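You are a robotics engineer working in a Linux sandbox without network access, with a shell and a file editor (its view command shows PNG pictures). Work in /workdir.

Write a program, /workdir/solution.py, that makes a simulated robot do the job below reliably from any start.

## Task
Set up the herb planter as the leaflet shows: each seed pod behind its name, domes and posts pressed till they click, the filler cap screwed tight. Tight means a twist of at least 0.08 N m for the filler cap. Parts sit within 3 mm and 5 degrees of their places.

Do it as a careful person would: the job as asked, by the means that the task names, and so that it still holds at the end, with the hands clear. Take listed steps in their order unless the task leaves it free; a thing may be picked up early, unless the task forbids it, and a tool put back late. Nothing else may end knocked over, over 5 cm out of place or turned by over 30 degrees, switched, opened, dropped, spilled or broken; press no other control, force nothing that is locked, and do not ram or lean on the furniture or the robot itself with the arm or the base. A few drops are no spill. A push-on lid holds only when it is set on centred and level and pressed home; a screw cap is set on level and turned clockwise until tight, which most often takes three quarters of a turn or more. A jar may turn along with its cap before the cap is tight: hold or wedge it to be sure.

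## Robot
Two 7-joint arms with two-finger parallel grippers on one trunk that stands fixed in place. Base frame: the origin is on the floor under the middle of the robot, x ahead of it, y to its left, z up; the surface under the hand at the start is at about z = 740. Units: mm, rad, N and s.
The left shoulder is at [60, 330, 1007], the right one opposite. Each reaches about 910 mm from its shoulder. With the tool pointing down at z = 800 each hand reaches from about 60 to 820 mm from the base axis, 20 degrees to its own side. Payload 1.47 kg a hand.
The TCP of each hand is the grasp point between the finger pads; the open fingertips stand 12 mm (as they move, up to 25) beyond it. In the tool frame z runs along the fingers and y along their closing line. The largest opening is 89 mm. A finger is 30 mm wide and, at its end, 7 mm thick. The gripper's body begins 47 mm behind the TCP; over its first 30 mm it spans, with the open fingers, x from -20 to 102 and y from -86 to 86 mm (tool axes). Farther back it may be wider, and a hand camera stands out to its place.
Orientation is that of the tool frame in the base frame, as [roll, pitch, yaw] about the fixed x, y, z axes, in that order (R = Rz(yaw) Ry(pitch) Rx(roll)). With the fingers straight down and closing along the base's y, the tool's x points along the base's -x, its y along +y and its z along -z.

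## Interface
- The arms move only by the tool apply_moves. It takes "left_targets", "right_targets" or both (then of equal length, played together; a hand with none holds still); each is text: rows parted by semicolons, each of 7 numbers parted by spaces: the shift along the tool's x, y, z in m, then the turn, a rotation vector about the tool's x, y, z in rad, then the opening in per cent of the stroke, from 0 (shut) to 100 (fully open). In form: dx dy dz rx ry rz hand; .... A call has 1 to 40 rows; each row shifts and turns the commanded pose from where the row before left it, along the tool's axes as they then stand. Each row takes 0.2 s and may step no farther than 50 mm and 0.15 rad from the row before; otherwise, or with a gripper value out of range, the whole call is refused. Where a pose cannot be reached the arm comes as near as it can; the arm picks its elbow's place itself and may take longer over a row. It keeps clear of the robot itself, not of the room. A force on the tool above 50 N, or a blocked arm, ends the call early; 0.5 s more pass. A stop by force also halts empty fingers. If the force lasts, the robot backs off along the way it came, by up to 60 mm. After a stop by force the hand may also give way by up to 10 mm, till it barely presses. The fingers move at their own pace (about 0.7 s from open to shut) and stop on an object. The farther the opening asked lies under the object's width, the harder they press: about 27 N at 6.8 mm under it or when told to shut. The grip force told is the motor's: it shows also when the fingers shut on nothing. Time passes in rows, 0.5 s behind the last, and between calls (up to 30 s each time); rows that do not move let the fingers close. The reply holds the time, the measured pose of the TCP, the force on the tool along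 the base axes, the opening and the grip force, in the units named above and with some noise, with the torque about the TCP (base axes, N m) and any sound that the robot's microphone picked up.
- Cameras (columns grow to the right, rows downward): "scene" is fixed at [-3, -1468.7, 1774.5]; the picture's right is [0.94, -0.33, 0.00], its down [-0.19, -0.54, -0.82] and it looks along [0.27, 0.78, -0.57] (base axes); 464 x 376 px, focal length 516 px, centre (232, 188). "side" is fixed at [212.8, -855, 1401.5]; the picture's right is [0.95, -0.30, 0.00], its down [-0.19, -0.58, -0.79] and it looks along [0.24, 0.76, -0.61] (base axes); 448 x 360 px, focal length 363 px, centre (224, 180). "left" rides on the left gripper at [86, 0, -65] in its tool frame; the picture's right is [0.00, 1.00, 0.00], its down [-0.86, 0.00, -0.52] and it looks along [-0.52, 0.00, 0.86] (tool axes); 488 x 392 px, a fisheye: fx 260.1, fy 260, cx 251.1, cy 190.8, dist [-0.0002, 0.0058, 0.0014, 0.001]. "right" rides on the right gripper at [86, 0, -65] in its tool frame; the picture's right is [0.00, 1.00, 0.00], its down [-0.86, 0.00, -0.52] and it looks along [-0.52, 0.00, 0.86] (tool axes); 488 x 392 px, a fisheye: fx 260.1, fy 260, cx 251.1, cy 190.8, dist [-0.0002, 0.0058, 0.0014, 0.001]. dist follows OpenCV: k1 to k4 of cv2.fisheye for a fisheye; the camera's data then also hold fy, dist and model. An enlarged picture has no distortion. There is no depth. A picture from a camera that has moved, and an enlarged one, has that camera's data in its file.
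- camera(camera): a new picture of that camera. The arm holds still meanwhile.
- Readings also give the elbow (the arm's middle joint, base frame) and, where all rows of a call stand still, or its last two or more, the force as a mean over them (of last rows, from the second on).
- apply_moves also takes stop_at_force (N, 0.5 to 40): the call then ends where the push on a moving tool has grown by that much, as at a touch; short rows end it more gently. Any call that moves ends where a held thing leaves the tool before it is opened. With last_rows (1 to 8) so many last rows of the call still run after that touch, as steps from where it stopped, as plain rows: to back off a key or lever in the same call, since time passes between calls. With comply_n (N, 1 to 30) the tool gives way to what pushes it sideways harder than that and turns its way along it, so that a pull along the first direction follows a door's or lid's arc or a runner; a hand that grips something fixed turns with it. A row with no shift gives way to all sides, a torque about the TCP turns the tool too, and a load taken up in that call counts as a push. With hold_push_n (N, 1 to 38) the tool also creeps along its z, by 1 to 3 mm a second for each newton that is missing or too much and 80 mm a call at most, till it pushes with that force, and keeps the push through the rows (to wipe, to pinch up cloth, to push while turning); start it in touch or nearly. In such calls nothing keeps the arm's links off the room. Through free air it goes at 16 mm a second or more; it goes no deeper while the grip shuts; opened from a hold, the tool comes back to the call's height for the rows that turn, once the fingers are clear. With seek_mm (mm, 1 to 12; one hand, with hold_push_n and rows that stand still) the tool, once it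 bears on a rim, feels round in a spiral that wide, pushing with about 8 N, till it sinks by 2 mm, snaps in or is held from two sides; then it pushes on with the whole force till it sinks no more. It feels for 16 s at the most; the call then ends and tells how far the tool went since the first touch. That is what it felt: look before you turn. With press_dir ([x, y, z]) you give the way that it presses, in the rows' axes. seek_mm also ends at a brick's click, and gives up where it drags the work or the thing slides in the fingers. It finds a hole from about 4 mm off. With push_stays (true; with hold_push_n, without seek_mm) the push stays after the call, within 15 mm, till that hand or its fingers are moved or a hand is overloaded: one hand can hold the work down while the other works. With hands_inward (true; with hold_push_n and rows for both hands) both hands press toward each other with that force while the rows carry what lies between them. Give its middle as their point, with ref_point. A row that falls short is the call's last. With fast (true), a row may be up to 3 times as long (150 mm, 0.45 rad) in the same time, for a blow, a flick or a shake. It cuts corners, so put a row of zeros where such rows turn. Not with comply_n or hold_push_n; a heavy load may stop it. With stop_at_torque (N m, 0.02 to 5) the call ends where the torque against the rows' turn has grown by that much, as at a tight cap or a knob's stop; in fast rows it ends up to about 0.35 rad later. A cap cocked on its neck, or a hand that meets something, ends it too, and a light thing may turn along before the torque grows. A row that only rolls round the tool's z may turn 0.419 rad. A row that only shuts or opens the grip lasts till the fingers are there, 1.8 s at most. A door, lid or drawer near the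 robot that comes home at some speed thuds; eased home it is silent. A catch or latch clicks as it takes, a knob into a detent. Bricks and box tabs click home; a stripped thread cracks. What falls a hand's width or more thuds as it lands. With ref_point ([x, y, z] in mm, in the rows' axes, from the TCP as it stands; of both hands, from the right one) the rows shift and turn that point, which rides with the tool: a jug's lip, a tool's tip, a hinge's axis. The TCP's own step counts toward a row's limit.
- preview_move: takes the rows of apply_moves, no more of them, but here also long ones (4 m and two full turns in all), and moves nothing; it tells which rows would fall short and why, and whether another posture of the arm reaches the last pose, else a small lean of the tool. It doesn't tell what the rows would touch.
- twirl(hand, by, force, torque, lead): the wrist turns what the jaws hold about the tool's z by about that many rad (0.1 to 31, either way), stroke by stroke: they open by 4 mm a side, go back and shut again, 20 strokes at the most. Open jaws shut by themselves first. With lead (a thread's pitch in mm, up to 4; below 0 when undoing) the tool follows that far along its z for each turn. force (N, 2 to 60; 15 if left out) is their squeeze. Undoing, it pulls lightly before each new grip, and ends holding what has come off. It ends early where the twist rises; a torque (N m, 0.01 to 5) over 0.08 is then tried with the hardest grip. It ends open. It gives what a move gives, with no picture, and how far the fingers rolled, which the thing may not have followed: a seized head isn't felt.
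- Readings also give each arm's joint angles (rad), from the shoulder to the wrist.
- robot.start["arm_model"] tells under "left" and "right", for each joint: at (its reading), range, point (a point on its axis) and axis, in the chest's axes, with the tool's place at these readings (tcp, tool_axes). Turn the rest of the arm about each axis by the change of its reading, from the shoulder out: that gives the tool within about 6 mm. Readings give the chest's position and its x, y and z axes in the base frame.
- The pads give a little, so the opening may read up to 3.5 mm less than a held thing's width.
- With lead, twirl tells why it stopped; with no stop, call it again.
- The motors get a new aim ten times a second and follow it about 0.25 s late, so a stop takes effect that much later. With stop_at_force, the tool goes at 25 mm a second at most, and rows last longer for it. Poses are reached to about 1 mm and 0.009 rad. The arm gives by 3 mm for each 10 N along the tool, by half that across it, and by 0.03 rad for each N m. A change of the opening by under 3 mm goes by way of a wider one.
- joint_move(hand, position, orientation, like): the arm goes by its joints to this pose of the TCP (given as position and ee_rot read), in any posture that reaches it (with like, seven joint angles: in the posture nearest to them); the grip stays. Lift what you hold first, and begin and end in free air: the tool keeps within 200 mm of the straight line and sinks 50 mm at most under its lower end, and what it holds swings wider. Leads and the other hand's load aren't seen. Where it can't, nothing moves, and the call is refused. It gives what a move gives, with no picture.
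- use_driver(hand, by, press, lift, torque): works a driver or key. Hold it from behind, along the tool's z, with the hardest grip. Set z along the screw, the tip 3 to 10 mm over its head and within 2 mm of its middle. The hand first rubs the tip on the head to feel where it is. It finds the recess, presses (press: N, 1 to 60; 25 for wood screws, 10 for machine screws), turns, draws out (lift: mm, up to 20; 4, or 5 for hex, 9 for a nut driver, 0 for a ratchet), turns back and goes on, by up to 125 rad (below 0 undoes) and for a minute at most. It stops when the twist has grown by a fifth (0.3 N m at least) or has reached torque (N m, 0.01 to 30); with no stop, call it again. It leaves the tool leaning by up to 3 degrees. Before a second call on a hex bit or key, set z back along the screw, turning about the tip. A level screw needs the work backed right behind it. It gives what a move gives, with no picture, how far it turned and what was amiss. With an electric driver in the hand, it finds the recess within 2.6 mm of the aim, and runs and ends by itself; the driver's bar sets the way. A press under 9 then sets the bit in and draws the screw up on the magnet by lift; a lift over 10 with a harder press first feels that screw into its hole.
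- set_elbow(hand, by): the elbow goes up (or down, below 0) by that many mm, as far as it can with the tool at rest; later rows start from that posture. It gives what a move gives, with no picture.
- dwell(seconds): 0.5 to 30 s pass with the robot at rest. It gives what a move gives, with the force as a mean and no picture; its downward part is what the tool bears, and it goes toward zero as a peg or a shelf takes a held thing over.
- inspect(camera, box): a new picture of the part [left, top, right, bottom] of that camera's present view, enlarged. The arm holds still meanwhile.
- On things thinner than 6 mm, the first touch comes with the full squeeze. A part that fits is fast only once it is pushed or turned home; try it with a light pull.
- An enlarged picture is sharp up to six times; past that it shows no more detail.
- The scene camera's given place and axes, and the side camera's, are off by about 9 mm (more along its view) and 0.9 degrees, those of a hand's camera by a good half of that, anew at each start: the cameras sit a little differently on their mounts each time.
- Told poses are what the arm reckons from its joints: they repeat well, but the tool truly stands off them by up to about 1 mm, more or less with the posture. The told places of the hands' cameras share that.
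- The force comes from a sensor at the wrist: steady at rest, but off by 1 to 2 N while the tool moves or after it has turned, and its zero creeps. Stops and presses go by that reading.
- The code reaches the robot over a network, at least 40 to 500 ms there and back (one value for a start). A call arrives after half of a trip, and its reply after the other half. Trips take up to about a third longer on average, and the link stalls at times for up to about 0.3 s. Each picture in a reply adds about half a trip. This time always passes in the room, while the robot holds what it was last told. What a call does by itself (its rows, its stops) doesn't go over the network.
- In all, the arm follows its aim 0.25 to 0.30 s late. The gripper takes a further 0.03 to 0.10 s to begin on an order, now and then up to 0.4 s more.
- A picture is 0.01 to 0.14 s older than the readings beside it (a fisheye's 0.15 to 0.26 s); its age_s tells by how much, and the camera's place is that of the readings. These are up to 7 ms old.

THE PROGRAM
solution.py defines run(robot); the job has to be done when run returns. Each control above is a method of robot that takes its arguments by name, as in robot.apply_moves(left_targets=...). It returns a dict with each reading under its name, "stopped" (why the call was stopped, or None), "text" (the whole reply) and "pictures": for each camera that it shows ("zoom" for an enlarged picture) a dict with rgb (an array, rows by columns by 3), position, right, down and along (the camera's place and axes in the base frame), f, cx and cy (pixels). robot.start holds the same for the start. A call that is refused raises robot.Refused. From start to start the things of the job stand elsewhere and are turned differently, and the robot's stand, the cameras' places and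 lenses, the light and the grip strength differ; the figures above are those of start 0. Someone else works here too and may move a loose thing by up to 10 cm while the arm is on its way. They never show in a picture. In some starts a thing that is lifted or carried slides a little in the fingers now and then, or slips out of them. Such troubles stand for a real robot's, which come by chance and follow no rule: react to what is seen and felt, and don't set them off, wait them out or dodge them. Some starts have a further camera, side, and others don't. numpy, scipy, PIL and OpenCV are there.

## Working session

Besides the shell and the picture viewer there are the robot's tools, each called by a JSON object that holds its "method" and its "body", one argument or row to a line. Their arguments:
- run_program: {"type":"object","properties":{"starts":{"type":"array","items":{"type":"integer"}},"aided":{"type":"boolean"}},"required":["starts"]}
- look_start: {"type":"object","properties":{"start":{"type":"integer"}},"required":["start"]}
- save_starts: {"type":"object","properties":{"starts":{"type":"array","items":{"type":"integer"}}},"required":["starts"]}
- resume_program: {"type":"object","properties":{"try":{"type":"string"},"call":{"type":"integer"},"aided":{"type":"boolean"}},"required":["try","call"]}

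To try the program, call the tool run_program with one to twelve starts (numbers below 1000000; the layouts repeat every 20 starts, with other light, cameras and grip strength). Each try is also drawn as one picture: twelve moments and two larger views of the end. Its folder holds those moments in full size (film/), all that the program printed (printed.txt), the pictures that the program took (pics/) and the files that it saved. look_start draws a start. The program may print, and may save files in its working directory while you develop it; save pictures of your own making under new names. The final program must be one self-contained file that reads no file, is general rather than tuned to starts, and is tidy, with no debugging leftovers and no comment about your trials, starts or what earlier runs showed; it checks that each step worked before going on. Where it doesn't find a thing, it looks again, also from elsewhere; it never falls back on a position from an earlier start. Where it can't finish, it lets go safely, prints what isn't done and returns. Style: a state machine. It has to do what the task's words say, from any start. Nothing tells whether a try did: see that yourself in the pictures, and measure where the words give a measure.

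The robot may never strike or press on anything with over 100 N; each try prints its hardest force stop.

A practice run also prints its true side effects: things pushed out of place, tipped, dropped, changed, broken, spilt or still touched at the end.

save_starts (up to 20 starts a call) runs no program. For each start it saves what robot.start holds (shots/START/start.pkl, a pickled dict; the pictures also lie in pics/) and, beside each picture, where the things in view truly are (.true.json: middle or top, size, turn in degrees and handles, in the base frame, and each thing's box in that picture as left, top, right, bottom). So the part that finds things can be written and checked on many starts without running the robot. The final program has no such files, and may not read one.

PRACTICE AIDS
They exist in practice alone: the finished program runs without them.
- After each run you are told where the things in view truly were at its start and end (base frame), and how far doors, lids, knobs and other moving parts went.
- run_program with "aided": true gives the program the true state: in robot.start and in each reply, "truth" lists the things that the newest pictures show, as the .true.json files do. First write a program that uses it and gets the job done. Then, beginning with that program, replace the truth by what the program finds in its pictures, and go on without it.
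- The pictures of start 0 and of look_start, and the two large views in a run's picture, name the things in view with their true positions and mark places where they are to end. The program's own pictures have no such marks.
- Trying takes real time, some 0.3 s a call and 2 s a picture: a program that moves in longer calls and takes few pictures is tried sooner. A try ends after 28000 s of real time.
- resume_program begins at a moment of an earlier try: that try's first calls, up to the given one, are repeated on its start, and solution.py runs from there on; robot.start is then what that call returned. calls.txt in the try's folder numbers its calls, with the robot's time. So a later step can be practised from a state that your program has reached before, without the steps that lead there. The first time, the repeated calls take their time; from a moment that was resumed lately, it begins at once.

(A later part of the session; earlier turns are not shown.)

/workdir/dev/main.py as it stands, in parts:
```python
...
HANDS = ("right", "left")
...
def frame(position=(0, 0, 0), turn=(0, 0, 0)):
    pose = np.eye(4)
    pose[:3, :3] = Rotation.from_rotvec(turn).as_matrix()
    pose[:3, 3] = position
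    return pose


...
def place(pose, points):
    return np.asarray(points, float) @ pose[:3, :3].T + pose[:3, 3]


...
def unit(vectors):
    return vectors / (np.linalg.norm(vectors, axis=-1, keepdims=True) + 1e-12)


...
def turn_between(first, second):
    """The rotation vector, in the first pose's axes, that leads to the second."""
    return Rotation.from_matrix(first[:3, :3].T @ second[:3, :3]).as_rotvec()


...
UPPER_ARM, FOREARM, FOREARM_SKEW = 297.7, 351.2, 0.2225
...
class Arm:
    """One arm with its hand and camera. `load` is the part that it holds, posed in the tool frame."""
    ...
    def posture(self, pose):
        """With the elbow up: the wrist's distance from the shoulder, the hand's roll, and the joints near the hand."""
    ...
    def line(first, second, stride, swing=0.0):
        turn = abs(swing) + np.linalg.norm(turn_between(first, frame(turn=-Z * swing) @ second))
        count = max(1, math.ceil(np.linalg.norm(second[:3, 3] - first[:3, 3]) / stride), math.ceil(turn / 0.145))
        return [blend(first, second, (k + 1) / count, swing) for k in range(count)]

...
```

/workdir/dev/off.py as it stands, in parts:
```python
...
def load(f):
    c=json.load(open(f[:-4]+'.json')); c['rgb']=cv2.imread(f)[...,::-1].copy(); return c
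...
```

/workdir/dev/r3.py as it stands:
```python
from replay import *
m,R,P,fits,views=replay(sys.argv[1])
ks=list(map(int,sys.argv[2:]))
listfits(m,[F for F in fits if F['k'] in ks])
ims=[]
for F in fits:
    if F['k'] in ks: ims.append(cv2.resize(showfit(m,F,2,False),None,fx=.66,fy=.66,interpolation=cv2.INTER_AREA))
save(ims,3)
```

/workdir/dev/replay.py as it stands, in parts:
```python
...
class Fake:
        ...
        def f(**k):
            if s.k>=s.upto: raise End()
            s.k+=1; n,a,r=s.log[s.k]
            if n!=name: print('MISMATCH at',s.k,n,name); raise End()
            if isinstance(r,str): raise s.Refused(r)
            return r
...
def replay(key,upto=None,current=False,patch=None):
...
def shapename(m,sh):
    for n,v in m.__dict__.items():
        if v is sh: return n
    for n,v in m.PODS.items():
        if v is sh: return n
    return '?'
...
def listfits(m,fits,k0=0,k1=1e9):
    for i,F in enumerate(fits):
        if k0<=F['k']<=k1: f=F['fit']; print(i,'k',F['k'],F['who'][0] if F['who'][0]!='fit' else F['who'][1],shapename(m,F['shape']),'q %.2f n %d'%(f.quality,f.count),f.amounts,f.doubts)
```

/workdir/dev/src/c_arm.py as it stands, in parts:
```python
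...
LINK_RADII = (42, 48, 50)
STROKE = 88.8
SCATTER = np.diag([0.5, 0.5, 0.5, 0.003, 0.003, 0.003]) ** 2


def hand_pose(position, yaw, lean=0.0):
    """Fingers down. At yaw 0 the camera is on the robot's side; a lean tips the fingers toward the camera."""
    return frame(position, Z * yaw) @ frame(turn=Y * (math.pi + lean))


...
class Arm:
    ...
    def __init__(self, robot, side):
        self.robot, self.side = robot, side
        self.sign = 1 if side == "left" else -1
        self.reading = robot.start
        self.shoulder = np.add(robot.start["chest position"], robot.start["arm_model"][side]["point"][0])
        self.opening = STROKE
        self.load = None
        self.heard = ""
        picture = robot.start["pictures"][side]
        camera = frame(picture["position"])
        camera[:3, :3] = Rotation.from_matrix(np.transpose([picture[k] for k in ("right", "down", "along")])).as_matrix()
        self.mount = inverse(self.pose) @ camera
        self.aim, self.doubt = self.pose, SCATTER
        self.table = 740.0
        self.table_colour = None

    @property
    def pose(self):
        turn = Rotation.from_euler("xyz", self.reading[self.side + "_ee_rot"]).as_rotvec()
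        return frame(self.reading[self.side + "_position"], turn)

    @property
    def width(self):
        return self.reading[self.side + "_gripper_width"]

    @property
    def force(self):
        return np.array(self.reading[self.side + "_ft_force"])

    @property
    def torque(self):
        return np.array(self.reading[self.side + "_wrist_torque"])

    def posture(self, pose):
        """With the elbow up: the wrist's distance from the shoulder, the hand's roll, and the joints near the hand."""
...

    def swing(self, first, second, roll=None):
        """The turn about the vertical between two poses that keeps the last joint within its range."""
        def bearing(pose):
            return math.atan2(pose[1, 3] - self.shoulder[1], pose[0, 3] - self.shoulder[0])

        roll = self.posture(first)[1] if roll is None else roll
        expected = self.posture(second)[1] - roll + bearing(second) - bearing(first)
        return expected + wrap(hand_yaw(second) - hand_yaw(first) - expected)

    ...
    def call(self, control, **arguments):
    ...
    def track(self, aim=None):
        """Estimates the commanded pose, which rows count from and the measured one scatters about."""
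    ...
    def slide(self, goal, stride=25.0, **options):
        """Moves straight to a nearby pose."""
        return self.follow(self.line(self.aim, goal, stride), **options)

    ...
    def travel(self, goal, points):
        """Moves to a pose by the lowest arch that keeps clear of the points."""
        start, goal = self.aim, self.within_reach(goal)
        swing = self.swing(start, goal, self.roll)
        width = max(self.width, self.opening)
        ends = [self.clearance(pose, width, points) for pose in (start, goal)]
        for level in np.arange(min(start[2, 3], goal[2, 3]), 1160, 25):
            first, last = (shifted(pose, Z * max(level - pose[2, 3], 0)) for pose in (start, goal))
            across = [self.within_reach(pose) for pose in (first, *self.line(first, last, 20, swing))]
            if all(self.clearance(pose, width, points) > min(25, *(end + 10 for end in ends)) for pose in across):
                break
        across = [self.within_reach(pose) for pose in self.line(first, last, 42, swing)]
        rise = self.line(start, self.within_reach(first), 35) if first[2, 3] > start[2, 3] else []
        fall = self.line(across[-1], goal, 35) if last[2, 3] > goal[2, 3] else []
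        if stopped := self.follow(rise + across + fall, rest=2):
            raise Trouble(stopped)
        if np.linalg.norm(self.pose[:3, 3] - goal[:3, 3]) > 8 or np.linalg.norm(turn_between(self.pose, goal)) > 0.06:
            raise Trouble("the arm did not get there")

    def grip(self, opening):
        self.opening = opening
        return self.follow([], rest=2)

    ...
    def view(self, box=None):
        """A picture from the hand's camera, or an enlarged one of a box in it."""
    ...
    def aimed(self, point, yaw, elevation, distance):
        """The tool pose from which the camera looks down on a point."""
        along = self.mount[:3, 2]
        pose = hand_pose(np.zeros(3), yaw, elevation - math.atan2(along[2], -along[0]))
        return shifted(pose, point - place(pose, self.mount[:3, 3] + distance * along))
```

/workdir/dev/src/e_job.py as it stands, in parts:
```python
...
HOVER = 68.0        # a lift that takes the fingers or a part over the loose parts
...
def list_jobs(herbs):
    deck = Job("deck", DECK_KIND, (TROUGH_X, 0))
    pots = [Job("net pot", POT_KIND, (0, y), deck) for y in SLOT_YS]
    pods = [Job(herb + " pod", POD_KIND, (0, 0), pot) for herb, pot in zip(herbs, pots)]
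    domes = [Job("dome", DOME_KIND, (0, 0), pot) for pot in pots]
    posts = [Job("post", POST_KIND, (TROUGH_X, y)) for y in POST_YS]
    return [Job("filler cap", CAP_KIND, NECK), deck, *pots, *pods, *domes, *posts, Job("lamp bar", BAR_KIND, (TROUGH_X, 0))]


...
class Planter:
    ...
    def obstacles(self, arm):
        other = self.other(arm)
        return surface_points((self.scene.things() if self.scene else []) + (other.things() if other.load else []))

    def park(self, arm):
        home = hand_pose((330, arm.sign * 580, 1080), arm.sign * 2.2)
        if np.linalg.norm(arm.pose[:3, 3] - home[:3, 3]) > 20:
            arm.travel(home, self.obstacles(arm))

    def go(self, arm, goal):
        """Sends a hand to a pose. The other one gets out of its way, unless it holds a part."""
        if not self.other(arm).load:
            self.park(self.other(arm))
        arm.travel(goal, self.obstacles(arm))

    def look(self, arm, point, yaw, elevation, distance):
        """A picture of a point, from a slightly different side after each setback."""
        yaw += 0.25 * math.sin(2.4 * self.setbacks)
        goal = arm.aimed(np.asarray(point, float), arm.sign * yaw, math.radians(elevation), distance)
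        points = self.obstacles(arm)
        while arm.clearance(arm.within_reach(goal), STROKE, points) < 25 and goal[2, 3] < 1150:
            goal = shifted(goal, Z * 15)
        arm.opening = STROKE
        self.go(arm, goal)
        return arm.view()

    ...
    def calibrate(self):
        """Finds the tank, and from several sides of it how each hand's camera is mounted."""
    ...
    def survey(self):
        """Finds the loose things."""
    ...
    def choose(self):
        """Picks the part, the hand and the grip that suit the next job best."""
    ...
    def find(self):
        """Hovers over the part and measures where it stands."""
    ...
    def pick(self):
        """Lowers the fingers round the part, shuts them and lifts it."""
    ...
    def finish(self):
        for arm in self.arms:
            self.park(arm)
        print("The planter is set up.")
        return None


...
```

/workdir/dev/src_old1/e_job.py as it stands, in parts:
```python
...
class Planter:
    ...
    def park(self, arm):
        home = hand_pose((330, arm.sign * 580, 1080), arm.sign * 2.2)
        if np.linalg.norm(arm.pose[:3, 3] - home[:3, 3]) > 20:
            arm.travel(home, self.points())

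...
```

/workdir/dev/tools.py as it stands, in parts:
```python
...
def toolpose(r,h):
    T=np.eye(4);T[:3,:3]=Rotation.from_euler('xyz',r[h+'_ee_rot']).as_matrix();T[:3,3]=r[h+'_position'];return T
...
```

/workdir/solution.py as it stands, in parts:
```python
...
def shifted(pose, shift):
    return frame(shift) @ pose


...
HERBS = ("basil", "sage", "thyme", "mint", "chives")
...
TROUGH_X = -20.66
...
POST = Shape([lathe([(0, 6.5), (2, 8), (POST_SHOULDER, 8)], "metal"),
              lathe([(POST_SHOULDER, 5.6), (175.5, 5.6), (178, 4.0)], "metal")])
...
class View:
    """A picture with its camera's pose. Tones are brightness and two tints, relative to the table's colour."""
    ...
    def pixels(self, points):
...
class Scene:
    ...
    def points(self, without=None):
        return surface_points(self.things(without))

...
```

```bash
cd /workdir/dev; cat > ik.py <<'E'
from replay import *
def fk(M,q):
    T=np.eye(4); pts=[]; ax=[]
    for p,a,at,v in zip(M['point'],M['axis'],M['at'],q):
        p=np.array(p); a=unit(np.array(a)); pts.append(place(T,p)); ax.append(T[:3,:3]@a)
        T=T@frame(p,a*(v-at))@frame(-p)
    E=np.eye(4);E[:3,:3]=np.array(M['tool_axes']).T;E[:3,3]=M['tcp']
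    T=T@E; pts=np.array(pts); ax=np.array(ax)
    J=np.vstack([np.cross(ax,T[:3,3]-pts).T/1000,ax.T])
    T[2,3]+=1007; pts[:,2]+=1007
    return T,pts,J
def step(M,q,G,w=np.ones(7)):
    for _ in range(8):
        T,_,J=fk(M,q); e=np.r_[(G[:3,3]-T[:3,3])/1000,T[:3,:3]@turn_between(T,G)]
        if np.abs(e).max()<1e-4: break
        q=q+w*(J.T@np.linalg.solve(J*w@J.T+1e-5*np.eye(6),e))
    return q
def swivel(M,q,sign):
    T,p,_=fk(M,q); S,E,W=p[0],p[3],p[4]; u=unit(W-S); up=unit(Z-u*u[2]); side=np.cross(u,up)*-sign; e=E-S
    return math.atan2(e@side,e@up)
def rows(a,h,T):
    out=[]
    for row in a[h+'_targets'].split(';'):
        v=np.array(list(map(float,row.split()))); T=T@frame(v[:3]*1000,v[3:6]); out.append(T)
    return out
if __name__=='__main__':
  key,h=sys.argv[1:3]; R=Fake(key); M=R.start['arm_model'][h]; prev=R.start; sg=1 if h=='left' else -1; c=0
  for k,(n,a,r) in enumerate(R.log):
    if n not in('apply_moves','twirl'): continue
    if h+'_targets' in a and a[h+'_targets'].count(';')>=7 and 'stop_at_force' not in a and c<22:
        q=np.array(prev[h+'_joint angles']); c+=1
        for G in rows(a,h,fk(M,q)[0]): q=step(M,q,G)
        print(k,np.int32(r[h+'_position']),np.round(r[h+'_joint angles'],1),np.round(q,1),'%.2f %.2f'%(swivel(M,r[h+'_joint angles'],sg),swivel(M,q,sg)))
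    prev=r
E
python ik.py 013_start1 right
```

```text
6 [ 513  -25 1021] [ 0.5  0.1 -0.   1.8  0.4  1.1 -1.3] [ 0.5  0.1 -0.1  1.8  0.4  1.1 -1.3] -0.01 -0.01
8 [ 512  -23 1021] [ 0.6  0.   0.1  2.  -0.3  0.9  0.8] [ 0.6  0.   0.1  2.  -0.3  0.9  0.8] 0.00 0.00
10 [ 514  -64 1018] [ 0.6  0.3 -0.   1.6 -0.2  1.4  2.2] [ 0.6  0.3 -0.   1.6 -0.2  1.4  2.2] -0.00 -0.01
12 [ 624 -287 1050] [ 0.3 -0.  -0.2  2.  -0.1  0.7  0.1] [ 0.3 -0.  -0.2  2.  -0.1  0.7  0.1] 0.01 0.01
14 [ 415 -306 1050] [ 0.6 -0.5 -0.6  2.2  0.2  1.3 -1.6] [ 0.5 -0.5 -0.6  2.2  0.2  1.3 -1.7] 0.40 0.34
16 [ 330 -580 1080] [ 0.2 -0.5 -0.7  2.1 -0.3  1.5 -1.4] [ 0.1 -0.5 -0.7  2.1 -0.3  1.5 -1.4] 0.47 0.47
30 [ 537 -393  835] [ 0.3  0.2 -0.4  2.2  0.1  0.8  0. ] [ 0.3  0.2 -0.4  2.2  0.1  0.8  0. ] -0.10 -0.10
36 [545 -77 866] [ 0.6  0.4 -0.1  1.9  0.1  0.9 -0. ] [ 0.6  0.4 -0.1  1.9  0.1  0.9 -0. ] -0.05 -0.04
44 [392  17 837] [ 0.7  0.2  0.1  2.2 -0.   0.7 -0.7] [ 0.8  0.2  0.1  2.2 -0.   0.7 -0.7] 0.02 0.01
50 [498  39 856] [ 0.7  0.5  0.   1.8 -0.   0.9 -0.8] [ 0.7  0.5  0.   1.8 -0.   0.9 -0.8] 0.02 0.01
60 [ 330 -579 1080] [ 0.1 -0.5 -0.7  2.1 -0.3  1.5 -1.4] [ 0.1 -0.5 -0.7  2.1 -0.3  1.5 -1.4] 0.46 0.46
79 [ 430  -29 1050] [ 0.7 -0.1 -0.2  2.   0.4  1.2 -1.4] [ 0.7 -0.1 -0.2  2.   0.4  1.2 -1.4] 0.03 0.03
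81 [ 603  -45 1050] [ 0.7  0.2 -0.1  1.6 -0.3  1.   0.8] [ 0.7  0.2 -0.1  1.6 -0.2  1.   0.8] -0.03 -0.04
83 [ 625 -286 1050] [ 0.4 -0.  -0.3  2.  -0.2  0.7  0.4] [ 0.4 -0.  -0.3  2.  -0.2  0.7  0.4] 0.01 0.01
85 [ 413 -306 1049] [ 0.7 -0.7 -0.7  2.3  0.   1.2 -1.3] [ 0.6 -0.6 -0.7  2.3  0.1  1.2 -1.4] 0.60 0.52
87 [ 329 -580 1080] [ 0.3 -0.6 -0.8  2.1 -0.4  1.5 -1.3] [ 0.3 -0.6 -0.8  2.1 -0.4  1.5 -1.3] 0.63 0.64
114 [ 511 -212  989] [ 0.3 -0.  -0.1  2.   0.2  1.2  1.5] [ 0.3 -0.  -0.1  2.   0.2  1.2  1.5] 0.00 0.00
116 [ 399 -174  990] [ 0.2 -0.5  0.1  2.5  0.2  1.   2.7] [ 0.2 -0.5  0.1  2.5  0.2  1.   2.7] -0.08 -0.09
118 [ 329 -579 1079] [ 0.8 -0.9 -0.9  2.  -0.7  1.7 -1. ] [ 0.7 -0.9 -0.9  2.  -0.7  1.7 -1. ] 1.14 1.13
166 [ 719 -213  882] [ 2.8 -1.  -2.3  1.1 -0.7  1.4  0.2] [ 2.9 -1.  -2.3  1.1 -0.7  1.3  0.2] 0.71 0.68
172 [574  40 957] [ 3.1 -1.2 -1.6  1.2 -1.2  1.7  0.2] [ 3.4 -1.  -2.1  1.1 -0.8  1.5 -0.1] 1.31 0.87
```

```bash
cd /workdir/dev; cat > ik2.py <<'E'
from ik import *
def raise_elbow(M,q,sg):
    G=fk(M,q)[0]
    for _ in range(200):
        s=swivel(M,q,sg)
        if abs(s)<0.03: break
        n=np.linalg.svd(fk(M,q)[2])[2][-1]*0.05
        q=step(M,q+(n if abs(swivel(M,q+n,sg))<abs(s) else -n),G)
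    return q
def sag(arm,M,q):
    T,p,_=fk(M,q); span,_,joints=arm.posture(T); u=unit(joints[2]-arm.shoulder)
    rise=math.acos(np.clip((span**2+UPPER_ARM**2-FOREARM**2)/(2*span*UPPER_ARM),-1,1))
    return arm.shoulder[2]+UPPER_ARM*math.sin(math.asin(u[2])+rise)-p[3][2]
if __name__=='__main__':
 for thr in (20,35):
  for st in (0,1,2,3,6,7):
   R=Fake('013_start%d'%st)
   for h in HANDS:
    M=R.start['arm_model'][h]; sg=1 if h=='left' else -1; q=np.array(R.start[h+'_joint angles']); arm=Arm(R,h); Q=[];cnt=0; prev=R.start; S=[]
    for k,(n,a,r) in enumerate(R.log):
        if n not in('apply_moves','twirl','dwell'): continue
        if h+'_targets' in a or a.get('hand')==h:
            path=rows(a,h,toolpose(prev,h)) if n=='apply_moves' else Arm.line(toolpose(prev,h),toolpose(r,h),20)
            for G in path: q=step(M,q,G); Q.append(q)
            if len(path)>7 and 'stop_at_force' not in a and n=='apply_moves':
                S.append(swivel(M,q,sg))
                if sag(arm,M,q)>thr: q=raise_elbow(M,q,sg); cnt+=1
        prev=r
    Q=np.array(Q); print(thr,st,h,cnt,'sw %.1f %.1f'%(min(S),max(S)),Q.min(0).round(1),Q.max(0).round(1))
E
python ik2.py
```

```text
20 0 right 3 sw -0.2 0.6 [-0.7 -0.7 -0.8  1.2 -0.5  0.4 -2.5] [0.9 0.8 1.1 2.9 0.4 1.5 2.2]
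20 0 left 9 sw -1.0 1.4 [-4.  -0.8 -0.8  0.8 -0.8  0.5 -2.3] [1.  1.1 4.2 2.9 0.7 1.9 2.4]
20 1 right 3 sw -0.6 1.3 [-0.7 -1.  -0.9  0.9 -0.8  0.6 -2.4] [0.9 0.9 0.8 2.5 0.6 1.8 2.6]
20 1 left 5 sw -0.5 1.0 [-1.1 -0.8 -0.9  1.6 -0.6  0.5 -2.1] [0.7 0.6 1.3 2.7 0.6 1.7 2.5]
20 2 right 7 sw -0.5 0.9 [-0.7 -0.8 -0.9  1.4 -0.7  0.6 -2.4] [0.9 0.8 1.  2.5 0.6 1.7 2.4]
20 2 left 2 sw -0.1 0.9 [-0.7 -0.9 -0.9  1.4 -0.6  0.5 -2.3] [1.3 0.6 1.  2.7 0.5 1.7 2.3]
20 3 right 1 sw -0.2 1.0 [-0.7 -0.8 -0.9  0.9 -0.6  0.5 -2.4] [0.9 1.  0.5 2.6 0.6 1.7 1.9]
20 3 left 2 sw -0.1 0.6 [-0.7 -0.7 -0.8  0.9 -0.5  0.5 -2.6] [1.1 0.9 0.9 2.5 0.5 1.6 2.6]
20 6 right 3 sw -1.2 1.3 [-1.2 -1.1 -0.9  1.2 -0.8  0.4 -2.6] [0.9 0.9 1.  3.  0.8 1.9 2.3]
20 6 left 0 sw -0.1 0.4 [-0.4 -0.8 -0.6  0.9 -0.4  0.6 -2.6] [0.8 0.8 0.8 2.7 0.4 1.6 2.3]
20 7 right 1 sw -0.1 0.5 [-0.6 -0.6 -0.8  1.7 -0.4  0.5 -2.4] [0.8 0.4 0.7 2.4 0.5 1.6 2.1]
20 7 left 9 sw -0.6 1.1 [-0.8 -0.9 -0.9  0.8 -0.7  0.5 -2.4] [1.2 1.1 0.8 2.8 0.7 1.7 2.5]
35 0 right 1 sw -0.3 0.6 [-0.3 -0.7 -1.   1.2 -0.7  0.4 -2.5] [1.5 0.8 0.4 2.9 0.5 1.5 2.2]
35 0 left 1 sw -0.2 1.0 [ 0.1 -0.9 -0.9  0.9 -0.6  0.5 -2.3] [1.1 0.8 0.2 2.9 0.4 1.7 2.5]
35 1 right 1 sw -0.5 0.7 [-0.5 -0.7 -0.8  0.9 -0.4  0.6 -2.4] [0.9 0.9 0.7 2.5 0.6 1.5 2.4]
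35 1 left 4 sw -0.5 0.8 [-3.9 -0.7 -0.3  1.6 -0.6  0.5 -2.1] [0.3 0.7 3.8 2.7 0.6 1.6 2.5]
35 2 right 4 sw -0.5 1.3 [-0.7 -1.  -0.9  1.4 -0.8  0.7 -2.4] [1.  0.8 1.  2.5 0.5 1.8 2.6]
35 2 left 2 sw -0.4 0.9 [-1.  -0.9 -0.9  1.4 -0.7  0.5 -2.3] [1.3 0.7 1.5 2.7 0.5 1.7 2.3]
35 3 right 1 sw -0.2 1.0 [-0.7 -0.8 -0.9  0.9 -0.6  0.5 -2.4] [0.9 1.  0.5 2.6 0.6 1.7 1.9]
35 3 left 1 sw -0.7 1.0 [-0.7 -0.9 -1.   0.9 -0.6  0.5 -2.6] [1.4 1.  1.  2.5 0.5 1.7 2.6]
35 6 right 2 sw -1.2 1.1 [-1.2 -1.2 -0.9  1.2 -0.7  0.4 -2.6] [0.8 0.9 1.  3.  0.8 1.7 2.3]
35 6 left 0 sw -0.1 0.4 [-0.4 -0.8 -0.6  0.9 -0.4  0.6 -2.6] [0.8 0.8 0.8 2.7 0.4 1.6 2.3]
35 7 right 1 sw -0.1 0.7 [-0.6 -0.7 -0.8  1.7 -0.4  0.5 -2.4] [0.9 0.4 0.7 2.4 0.5 1.6 2.1]
35 7 left 4 sw -0.6 1.1 [-0.8 -0.9 -0.9  0.8 -0.7  0.5 -2.4] [1.2 1.1 0.8 2.8 0.7 1.7 2.7]
```

```bash
cd /workdir/dev; python r3.py 013_start1 62 108; cp v.png v2.png; python r3.py 013_start7 52 54 67 69; python - <<'E'
from replay import *
m,R,P,fits,views=replay('013_start7',100)
listfits(m,fits,40,100)
E
```

```text
pick (net pot): the fingers shut to 0 mm
lower (net pot): it caught on the way down
carry (basil pod): the arm did not get there
carry (basil pod): the arm did not get there
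carry (basil pod): the arm did not get there
carry (basil pod): the arm did not get there
carry (basil pod): the arm did not get there
carry (basil pod): the arm did not get there
carry (basil pod): the arm did not get there
Not done: basil pod, sage pod, thyme pod, mint pod, chives pod, dome, dome, dome, dome, dome, post, post, lamp bar
0 k 62 find POT q 0.65 n 120 [ 1.65 -0.92 -0.11] [0.36 0.35 0.48]
1 k 108 measure_load POT q 0.56 n 149 [-0.39 -0.09  0.76  0.  ] [0.56 0.22 0.48 0.01]
2 k 108 measure_load POT q 0.71 n 142 [-2.36  0.09  2.38 -0.05] [0.62 0.18 0.53 0.02]
3 k 108 follow_tank TANK q 0.99 n 67 [-0.24 -0.73  0.   -0.12] [0.28 1.04 0.   0.65]
4 k 108 align DECK q 0.36 n 132 [0.27 0.11] [0.26 0.58]
lower (deck): it caught on the way down
lower (deck): it caught on the way down
lower (deck): it caught on the way down
carry (net pot): stopped in row 11 (left hand): the held thing left the tool; the commanded pose is now the measured one
choose (net pot): there is none that a hand can take to its place
survey (net pot): not found: net pot
survey (net pot): not found: net pot
survey (net pot): not found: net pot
survey (net pot): not found: net pot
survey (net pot): not found: net pot
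survey (net pot): not found: net pot
Not done: net pot, basil pod, sage pod, thyme pod, mint pod, chives pod, dome, dome, dome, dome, dome, post, post, lamp bar
0 k 54 follow_tank TANK q 0.86 n 271 [ 1.22 -1.49 -0.01  0.21] [0.32 0.52 0.   0.44]
1 k 54 watch DECK q 0.80 n 326 [-0.4   1.69  0.    0.01 -0.  ] [0.39 0.53 0.51 0.   0.  ]
2 k 69 follow_tank TANK q 0.82 n 258 [-0.44  0.33 -0.   -0.18] [0.33 0.52 0.   0.54]
3 k 69 watch DECK q 0.66 n 316 [ 0.47 -1.08 -0.01 -0.   -0.  ] [0.44 0.57 0.72 0.01 0.  ]
lower (deck): it caught on the way down
lower (deck): it caught on the way down
lower (deck): it caught on the way down
83 k 43 check CAP q 1.00 n 48 [-0.51  0.03 -2.04] [0.28 0.65 1.  ]
84 k 45 find DECK q 0.96 n 271 [-0.46  0.14 -0.   -0.6 ] [0.11 0.22 0.   0.31]
85 k 54 follow_tank TANK q 0.86 n 271 [ 1.22 -1.49 -0.01  0.21] [0.32 0.52 0.   0.44]
86 k 54 watch DECK q 0.80 n 326 [-0.4   1.69  0.    0.01 -0.  ] [0.39 0.53 0.51 0.   0.  ]
87 k 63 locate_tank TANK q 0.82 n 263 [ 0.33  0.2   0.   -0.09] [0.35 0.55 0.   0.6 ]
88 k 63 locate_tank TANK q 0.82 n 268 [ 0.42 -0.89  0.04 -0.41] [0.35 0.56 0.   0.63]
89 k 63 locate_tank TANK q 0.38 n 307 [-0.2  19.04 -0.05 -0.28] [0.34 2.39 0.   0.74]
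90 k 69 follow_tank TANK q 0.82 n 258 [-0.44  0.33 -0.   -0.18] [0.33 0.52 0.   0.54]
91 k 69 watch DECK q 0.66 n 316 [ 0.47 -1.08 -0.01 -0.   -0.  ] [0.44 0.57 0.72 0.01 0.  ]
92 k 78 locate_tank TANK q 0.91 n 281 [-0.05 -0.87 -0.   -0.03] [0.24 0.53 0.   0.5 ]
93 k 78 locate_tank TANK q 0.90 n 284 [-10.09  -1.34  -0.05  -0.41] [0.25 0.53 0.   0.5 ]
94 k 78 locate_tank TANK q 0.24 n 240 [-1.49 -5.22 -0.06 -0.03] [0.73 1.12 0.01 0.9 ]
95 k 84 follow_tank TANK q 0.89 n 282 [0.37 0.11 0.   0.02] [0.23 0.51 0.   0.44]
96 k 84 watch DECK q 0.74 n 335 [-0.31  0.45 -0.25  0.01 -0.  ] [0.4  0.57 0.59 0.01 0.  ]
97 k 93 locate_tank TANK q 0.83 n 256 [-0.07  0.37  0.   -0.12] [0.37 0.54 0.   0.62]
98 k 93 locate_tank TANK q 0.83 n 262 [ 0.16 -0.81  0.04 -0.38] [0.36 0.55 0.   0.65]
99 k 93 locate_tank TANK q 0.12 n 257 [-11.82 -16.7    0.07  -0.06] [1.47 1.38 0.01 0.97]
100 k 99 follow_tank TANK q 0.80 n 257 [-0.24  0.09 -0.   -0.08] [0.35 0.52 0.   0.52]
101 k 99 watch DECK q 0.71 n 317 [ 0.54 -0.64  0.92  0.    0.  ] [0.43 0.53 0.74 0.01 0.  ]
```

View /workdir/dev/v2.png

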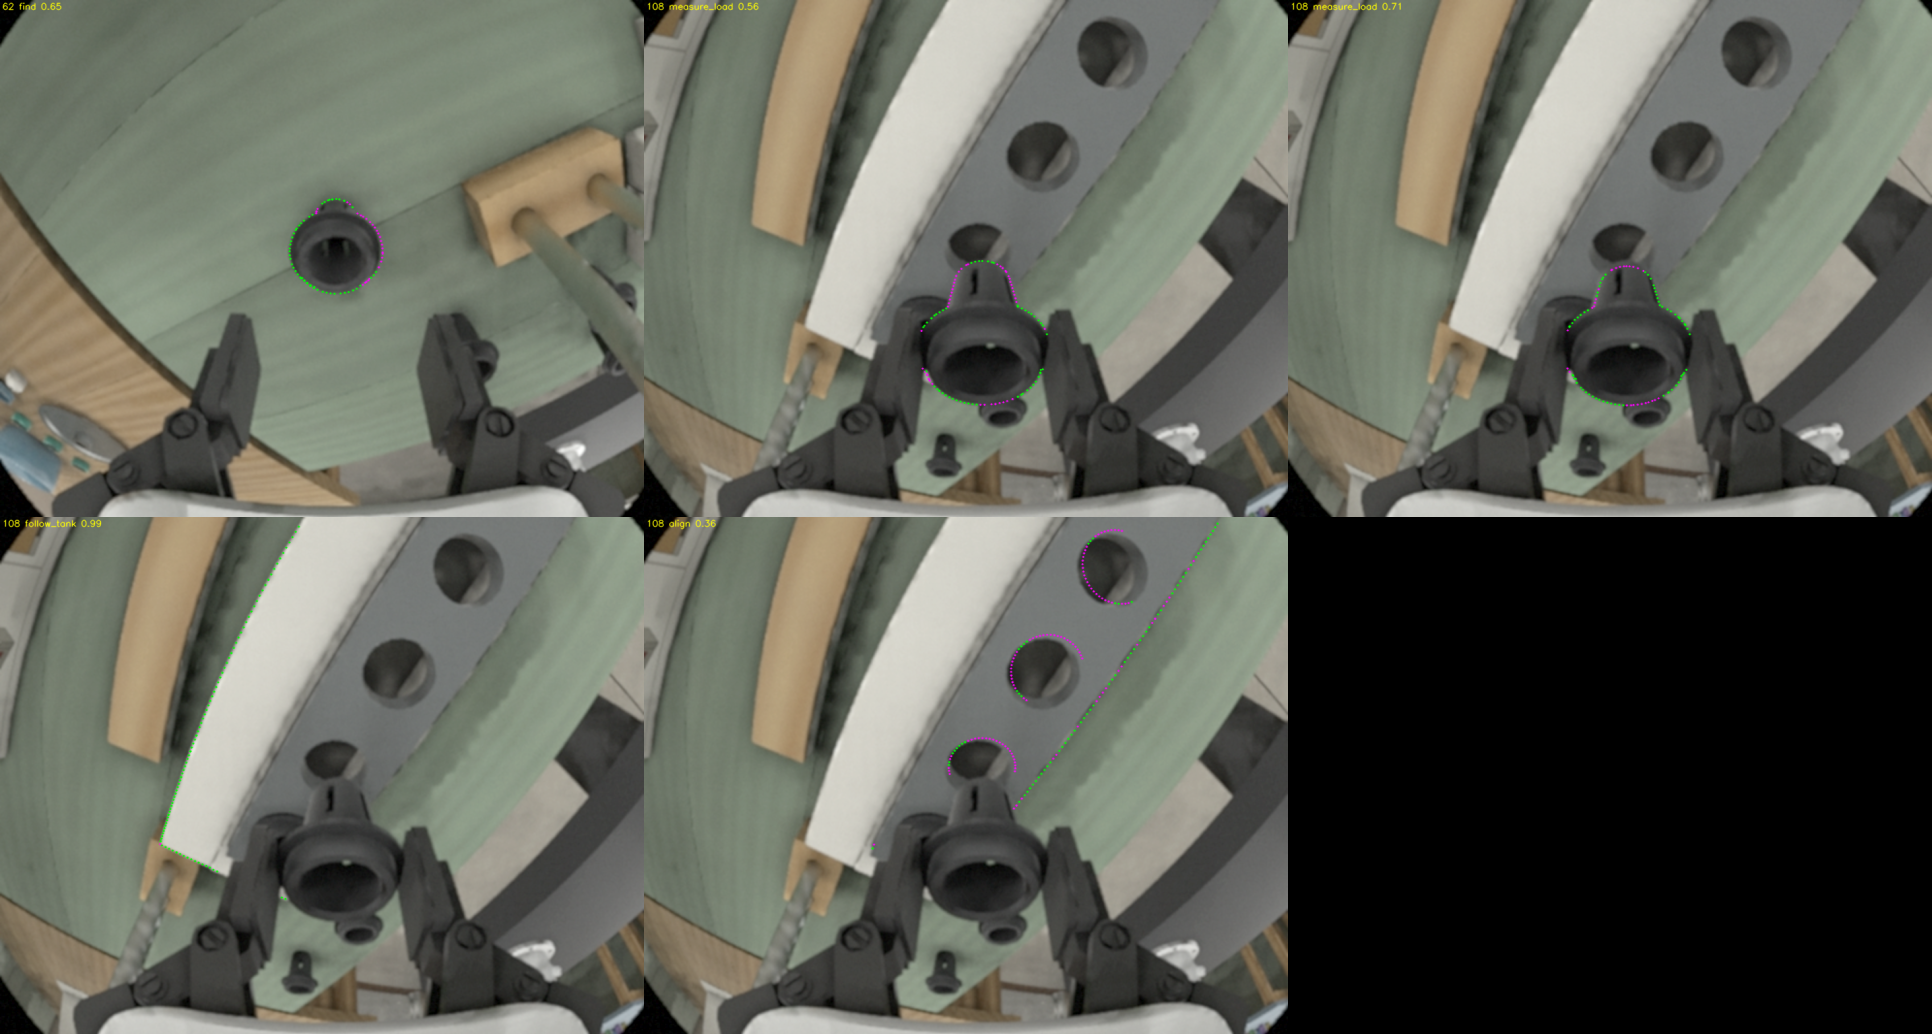

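View /workdir/dev/v.png

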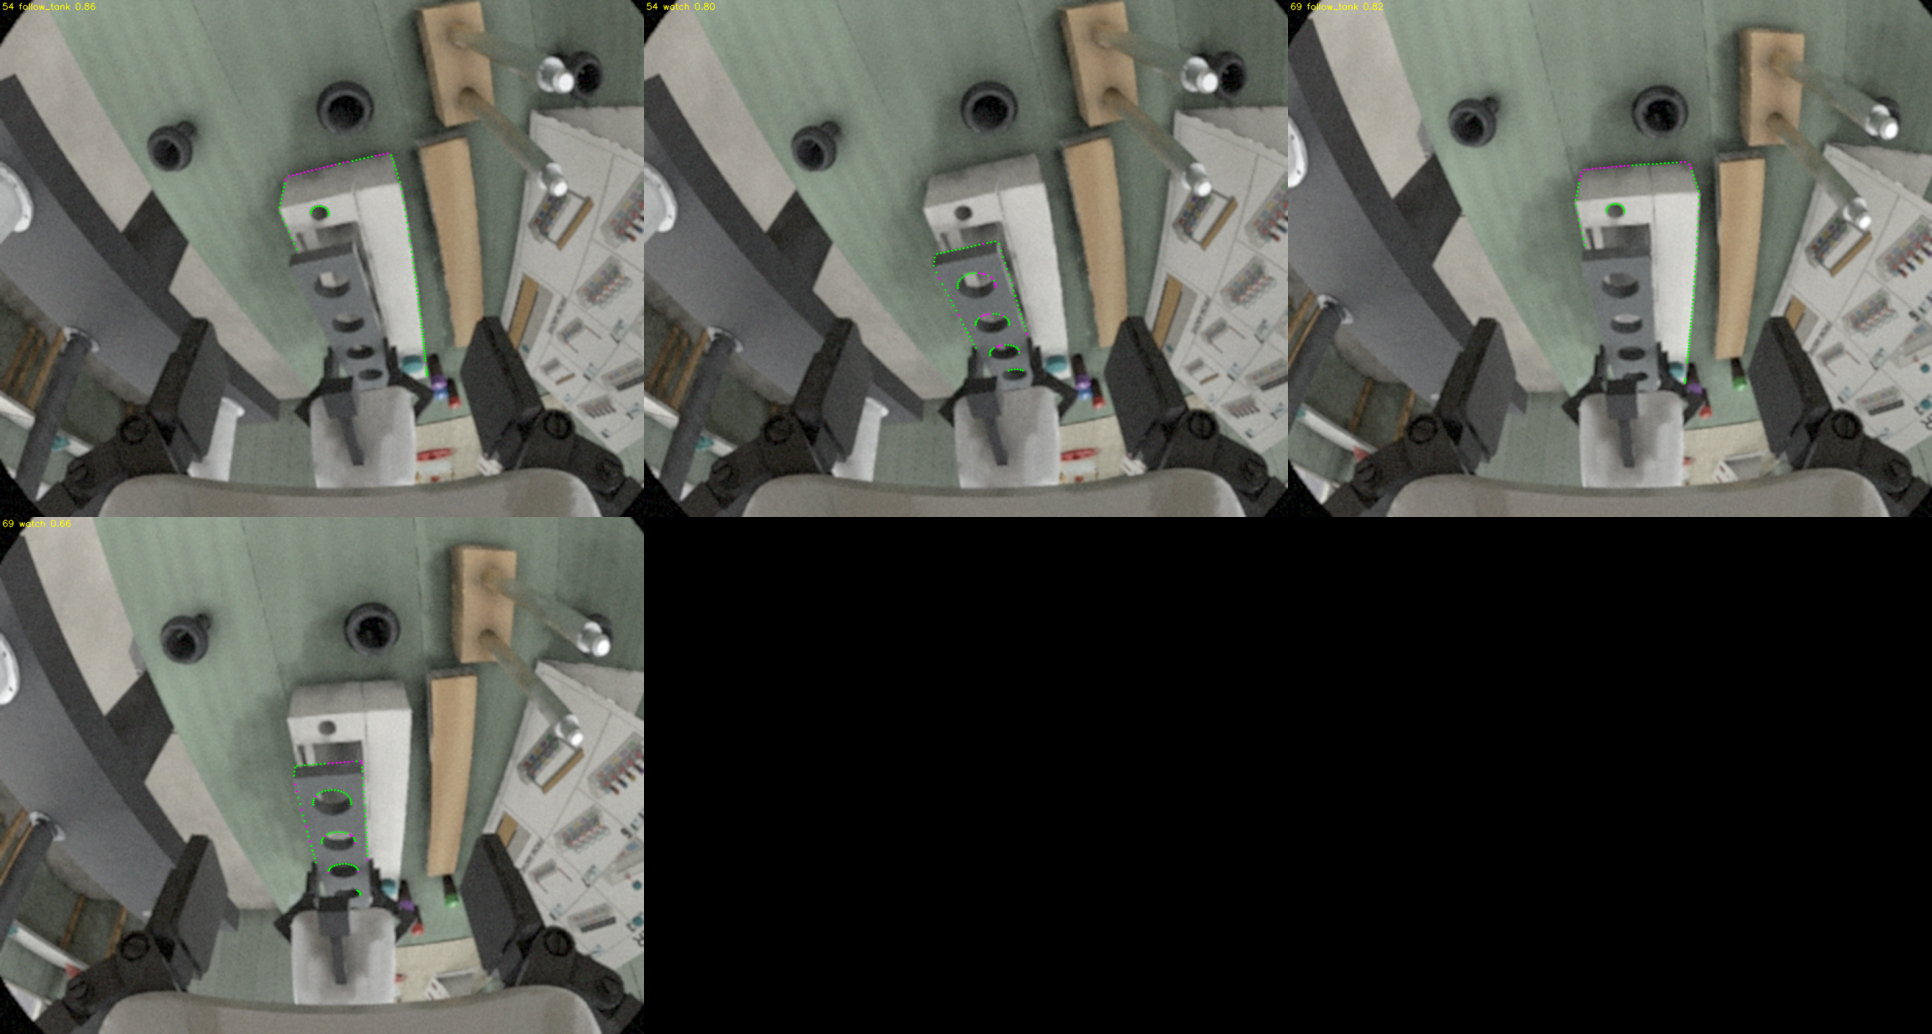

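```bash
cd /workdir/dev; cat > allfits.py <<'E'
from replay import *
import io,contextlib
def cached(key):
    with contextlib.redirect_stdout(io.StringIO()):
        return replay(key)
if __name__=='__main__':
  for key in sys.argv[2:]:
    m,R,P,fits,views=cached(key)
    for F in fits:
        who=F['who'][0] if F['who'][0]!='fit' else F['who'][1]; f=F['fit']
        if who in sys.argv[1].split(','): print(key[-2:],F['k'],who,shapename(m,F['shape']),'q %.2f'%f.quality,None if f.amounts is None else ' '.join('%.3f'%a if fr.pivot is not None else '%.1f'%a for a,fr in zip(f.amounts,F['fr'])))
E
python allfits.py measure_load 013_start0 013_start3 013_start6 013_start7 013_start1 013_start2 | awk '{k=$4; s[k]=s[k] "\n" $1" "$2" "$6" | "$7" "$8" "$9" "$10} END{for(k in s) if(k=="POT"||k=="POST"||k=="DOME") print k s[k]}' | paste - - -
```

```text
POT	t0 70 0.81 | 0.1 0.1 -0.6 -0.006	t0 83 0.70 | -0.2 0.1 -0.6 -0.007
t0 96 0.62 | 0.1 -0.1 -0.8 -0.000	t0 109 0.71 | -0.6 0.1 -0.6 -0.006	t0 122 0.73 | -0.1 -0.0 -0.3 -0.002
t3 69 0.79 | -0.3 -0.1 0.3 0.003	t3 82 0.78 | 0.2 -0.0 0.1 0.001	t3 95 0.74 | -0.6 -0.1 0.5 0.005
t3 108 0.80 | -0.3 -0.1 0.3 0.003	t3 121 0.81 | -0.3 0.1 0.5 0.002	t6 70 0.83 | 0.2 0.1 -0.5 -0.002
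t6 84 0.76 | -0.0 0.1 -0.2 -0.002	t6 97 0.79 | 0.0 0.1 -0.3 -0.004	t6 110 0.84 | -0.4 -0.1 -0.3 -0.007
t6 123 0.71 | -0.2 0.1 -0.3 -0.003	t7 113 0.80 | -0.8 -0.0 0.6 0.003	t7 154 0.34 | -3.8 0.0 -1.4 -0.006
t7 154 0.69 | -2.2 0.0 -4.3 -0.034	t7 167 0.60 | -0.2 -0.2 0.2 0.003	t7 167 0.72 | -1.9 0.1 1.7 -0.043
t7 180 0.79 | 0.2 0.1 0.6 0.002	t1 95 0.75 | -0.4 0.1 0.4 0.007	t1 108 0.56 | -0.4 -0.1 0.8 0.004
t1 108 0.71 | -2.4 0.1 2.4 -0.047	t1 120 0.71 | -0.0 0.0 0.1 -0.000	t1 133 0.74 | -0.7 -0.3 0.2 0.001
t1 146 0.58 | -0.6 -0.2 0.3 0.003	t1 146 0.71 | -2.8 0.1 2.1 -0.048	t1 159 0.80 | -0.7 -0.0 0.7 0.002
t2 99 0.88 | -0.1 -0.1 -0.2 0.002	t2 113 0.79 | 0.2 -0.1 -0.1 -0.001	t2 126 0.72 | 0.4 0.1 -0.3 -0.004
DOME	t0 201 0.91 | -0.7 -0.1 0.9 0.006	t0 214 0.87 | -1.1 -0.1 1.1 0.007
t0 227 0.87 | -1.2 -0.1 0.8 0.005	t0 240 0.72 | 0.4 -0.0 0.5 0.001	t0 253 0.63 | -0.8 -0.1 0.4 0.003
t3 241 0.68 | 0.2 -0.0 0.7 -0.001	t3 254 0.57 | 0.1 -0.1 0.4 -0.002	t3 254 1.00 | -2.3 -0.1 3.8 0.077
t3 267 0.57 | -0.0 0.0 0.4 -0.002	t3 267 1.00 | -2.6 0.1 4.2 0.068	t3 280 0.58 | -0.1 -0.0 0.2 -0.002
t3 280 0.98 | -2.6 0.0 3.9 0.081	t3 293 0.53 | -0.3 0.0 0.1 -0.002	t3 293 0.92 | -3.1 -0.0 4.0 0.080
t6 202 0.79 | -1.6 -0.0 -0.3 0.003	t6 215 0.57 | -1.2 -0.1 0.2 0.001	t6 215 0.94 | -2.6 -0.0 1.9 0.052
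t6 228 0.55 | -0.2 -0.0 -0.0 0.001	t6 228 0.86 | -1.7 0.0 2.0 0.056	t6 241 0.55 | 0.4 -0.0 0.1 0.001
t6 241 0.93 | -1.3 -0.0 2.5 0.063	t6 254 0.52 | -0.1 -0.1 0.0 0.001	t6 254 0.95 | -1.8 -0.0 2.3 0.056
POST	t0 267 0.75 | -0.4 -0.3 -0.5 0.006	t0 280 0.81 | -0.5 -0.2 -0.4 0.002
t3 306 0.84 | 0.2 0.0 0.2 -0.001	t3 320 0.70 | 0.1 0.2 0.0 -0.000	t6 268 0.75 | -0.5 0.3 -0.5 0.001
t6 281 0.94 | -0.5 -0.1 -0.5 0.001		
```

```bash
cd /workdir/dev; python - <<'E'
c=open('src/c_arm.py').read()
c=c.replace('''STROKE = 88.8
''','''STROKE = 88.8
REST_JOINTS = [0.1, -0.5, -0.7, 2.1, -0.3, 1.5, -1.4]
''',1)
c=c.replace('''    @property
    def roll(self):
        return self.sign * self.reading[self.side + "_joint angles"][6]

''','')
c=c.replace("self.swing(start, goal, self.roll)","self.swing(start, goal)")
c=c.replace('''    def swing(self, first, second, roll=None):
        """The turn about the vertical between two poses that keeps the last joint within its range."""''','''    def swing(self, first, second):
        """The turn about the vertical from the present pose to another that keeps the last joint within its range."""''')
c=c.replace('''        roll = self.posture(first)[1] if roll is None else roll
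        expected = self.posture(second)[1] - roll +''','''        expected = self.posture(second)[1] - self.sign * self.joints[6] +''')
c=c.replace('''    @property
    def force(self):''','''    @property
    def joints(self):
        return np.array(self.reading[self.side + "_joint angles"])

    @property
    def twisted(self):
        """Whether the elbow has drifted so far round that the shoulder's joints may run out."""
        return np.abs(self.joints[[0, 2]]).max() > 1.5

    @property
    def force(self):''')
c=c.replace('''    def grip(self, opening):''','''    def park(self, points):
        """Moves out to the side, and into a posture from which the elbow swings forward freely."""
        home = hand_pose((330, self.sign * 580, 1080), self.sign * 2.2)
        if np.linalg.norm(self.pose[:3, 3] - home[:3, 3]) > 20:
            self.travel(home, points())
        if np.abs(self.joints - REST_JOINTS).max() > 0.35:
            self.call("joint_move", hand=self.side, position=home[:3, 3].tolist(), like=REST_JOINTS,
                      orientation=Rotation.from_matrix(home[:3, :3]).as_euler("xyz").tolist())
            self.track()

    def grip(self, opening):''').replace("points())","points)")
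open('src/c_arm.py','w').write(c)
e=open('src/e_job.py').read()
i=e.index('    def park(self, arm):'); j=e.index('    def look(self')
e=e[:i]+'''    def go(self, arm, goal):
        """Sends a hand to a pose. The other one gets out of its way, unless it holds a part."""
        other = self.other(arm)
        if not other.load:
            other.park(self.obstacles(other))
        if arm.twisted:
            arm.park(self.obstacles(arm))
        arm.travel(goal, self.obstacles(arm))

'''+e[j:]
e=e.replace("            self.park(arm)\n","            arm.park(self.obstacles(arm))\n")
open('src/e_job.py','w').write(e)
E
cat > show.py <<'E'


def zoomon(arm, point, half):
    v = View(dict(arm.robot.start['pictures'][arm.side]), arm.pose, arm.mount, arm.width)
    c = v.pixels(np.array([point], float))[0] + 0.5; h = half / np.linalg.norm(point - v.eye) * 260
    return arm.view([int(c[0] - h), int(c[1] - h), int(c[0] + h), int(c[1] + h)])

class Show(Planter):
    def run(self):
        import pickle
        self.calibrate(); self.survey(); out = []
        arm = self.arms[1]; T = self.scene.tank.pose
        for yaw, el in ((4.71, 85), (4.71, 50), (3.14, 50), (0.6, 55)):
            p = place(T, (TROUGH_X, 150, 60)); self.look(arm, p, yaw, el, 230); v = zoomon(arm, p, 50); out.append(('tank', v.lens, v.pose, T))
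        for name in ('net pot', 'dome', 'basil pod', 'filler cap', 'post', 'deck', 'lamp bar'):
            try:
                job = next(j for j in list_jobs(HERBS) if j.name == name); job.base = None; self.jobs = [job]
                self.choose(); self.find(); self.pick(); arm = self.plan.arm; w = self.other(arm); sh = arm.load.shape
                back = arm.aim
                if sh.round:
                    v = zoomon(arm, place(arm.pose @ arm.load.pose, sh.middle), 42); out.append((name + ' own', v.lens, v.pose, arm.pose @ arm.load.pose))
                up = hand_pose((470, 0, 1070), w.sign * -1.57 + 3.14 if sh.round else 3.14) if sh.round else hand_pose((400, arm.sign * 60, 1070), 3.14)
                if sh.round: up = hand_pose((470, arm.sign * 40, 1070), arm.sign * 1.57)
                for tilt_ in (0, 0.9):
                    G = frame(up[:3, 3], X * w.sign * tilt_) @ frame(-up[:3, 3]) @ up
                    if tilt_ == 0: self.go(arm, G)
                    else: arm.slide(G, rest=2)
                    P = arm.pose @ arm.load.pose
                    spots = [sh.middle] if sh.radius < 60 else [np.array([0, 0, 15.]), np.array([0, 0, 165.])] if sh is POST else [max((np.array([0, s * (sh.high[1] - 22), 8]) for s in (-1, 1)), key=lambda q: place(P, q)[0])]
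                    for q in spots:
                        p = place(P, q); w.opening = STROKE
                        w.travel(w.aimed(p, w.sign * 4.71, math.radians(3), 240), self.obstacles(w))
                        v = zoomon(w, p, 42); out.append((name, v.lens, v.pose, P))
                w.park(self.obstacles(w)); arm.slide(up); self.go(arm, back)
                arm.slide(shifted(back, -Z * HOVER), 8, stop_at_force=5); arm.grip(job.kind.width + 10); arm.load = None
                self.scene.loose.append(self.plan.part); arm.slide(back)
            except Trouble as t:
                print(name, t); break
        pickle.dump(out, open('show.pkl', 'wb'))

def run(robot):
    Show(robot).run()
E
cat src/*.py show.py hook.py > ../solution.py; echo "RESUME = None" >> ../solution.py; python -m py_compile ../solution.py
```

```text
(no output)
```

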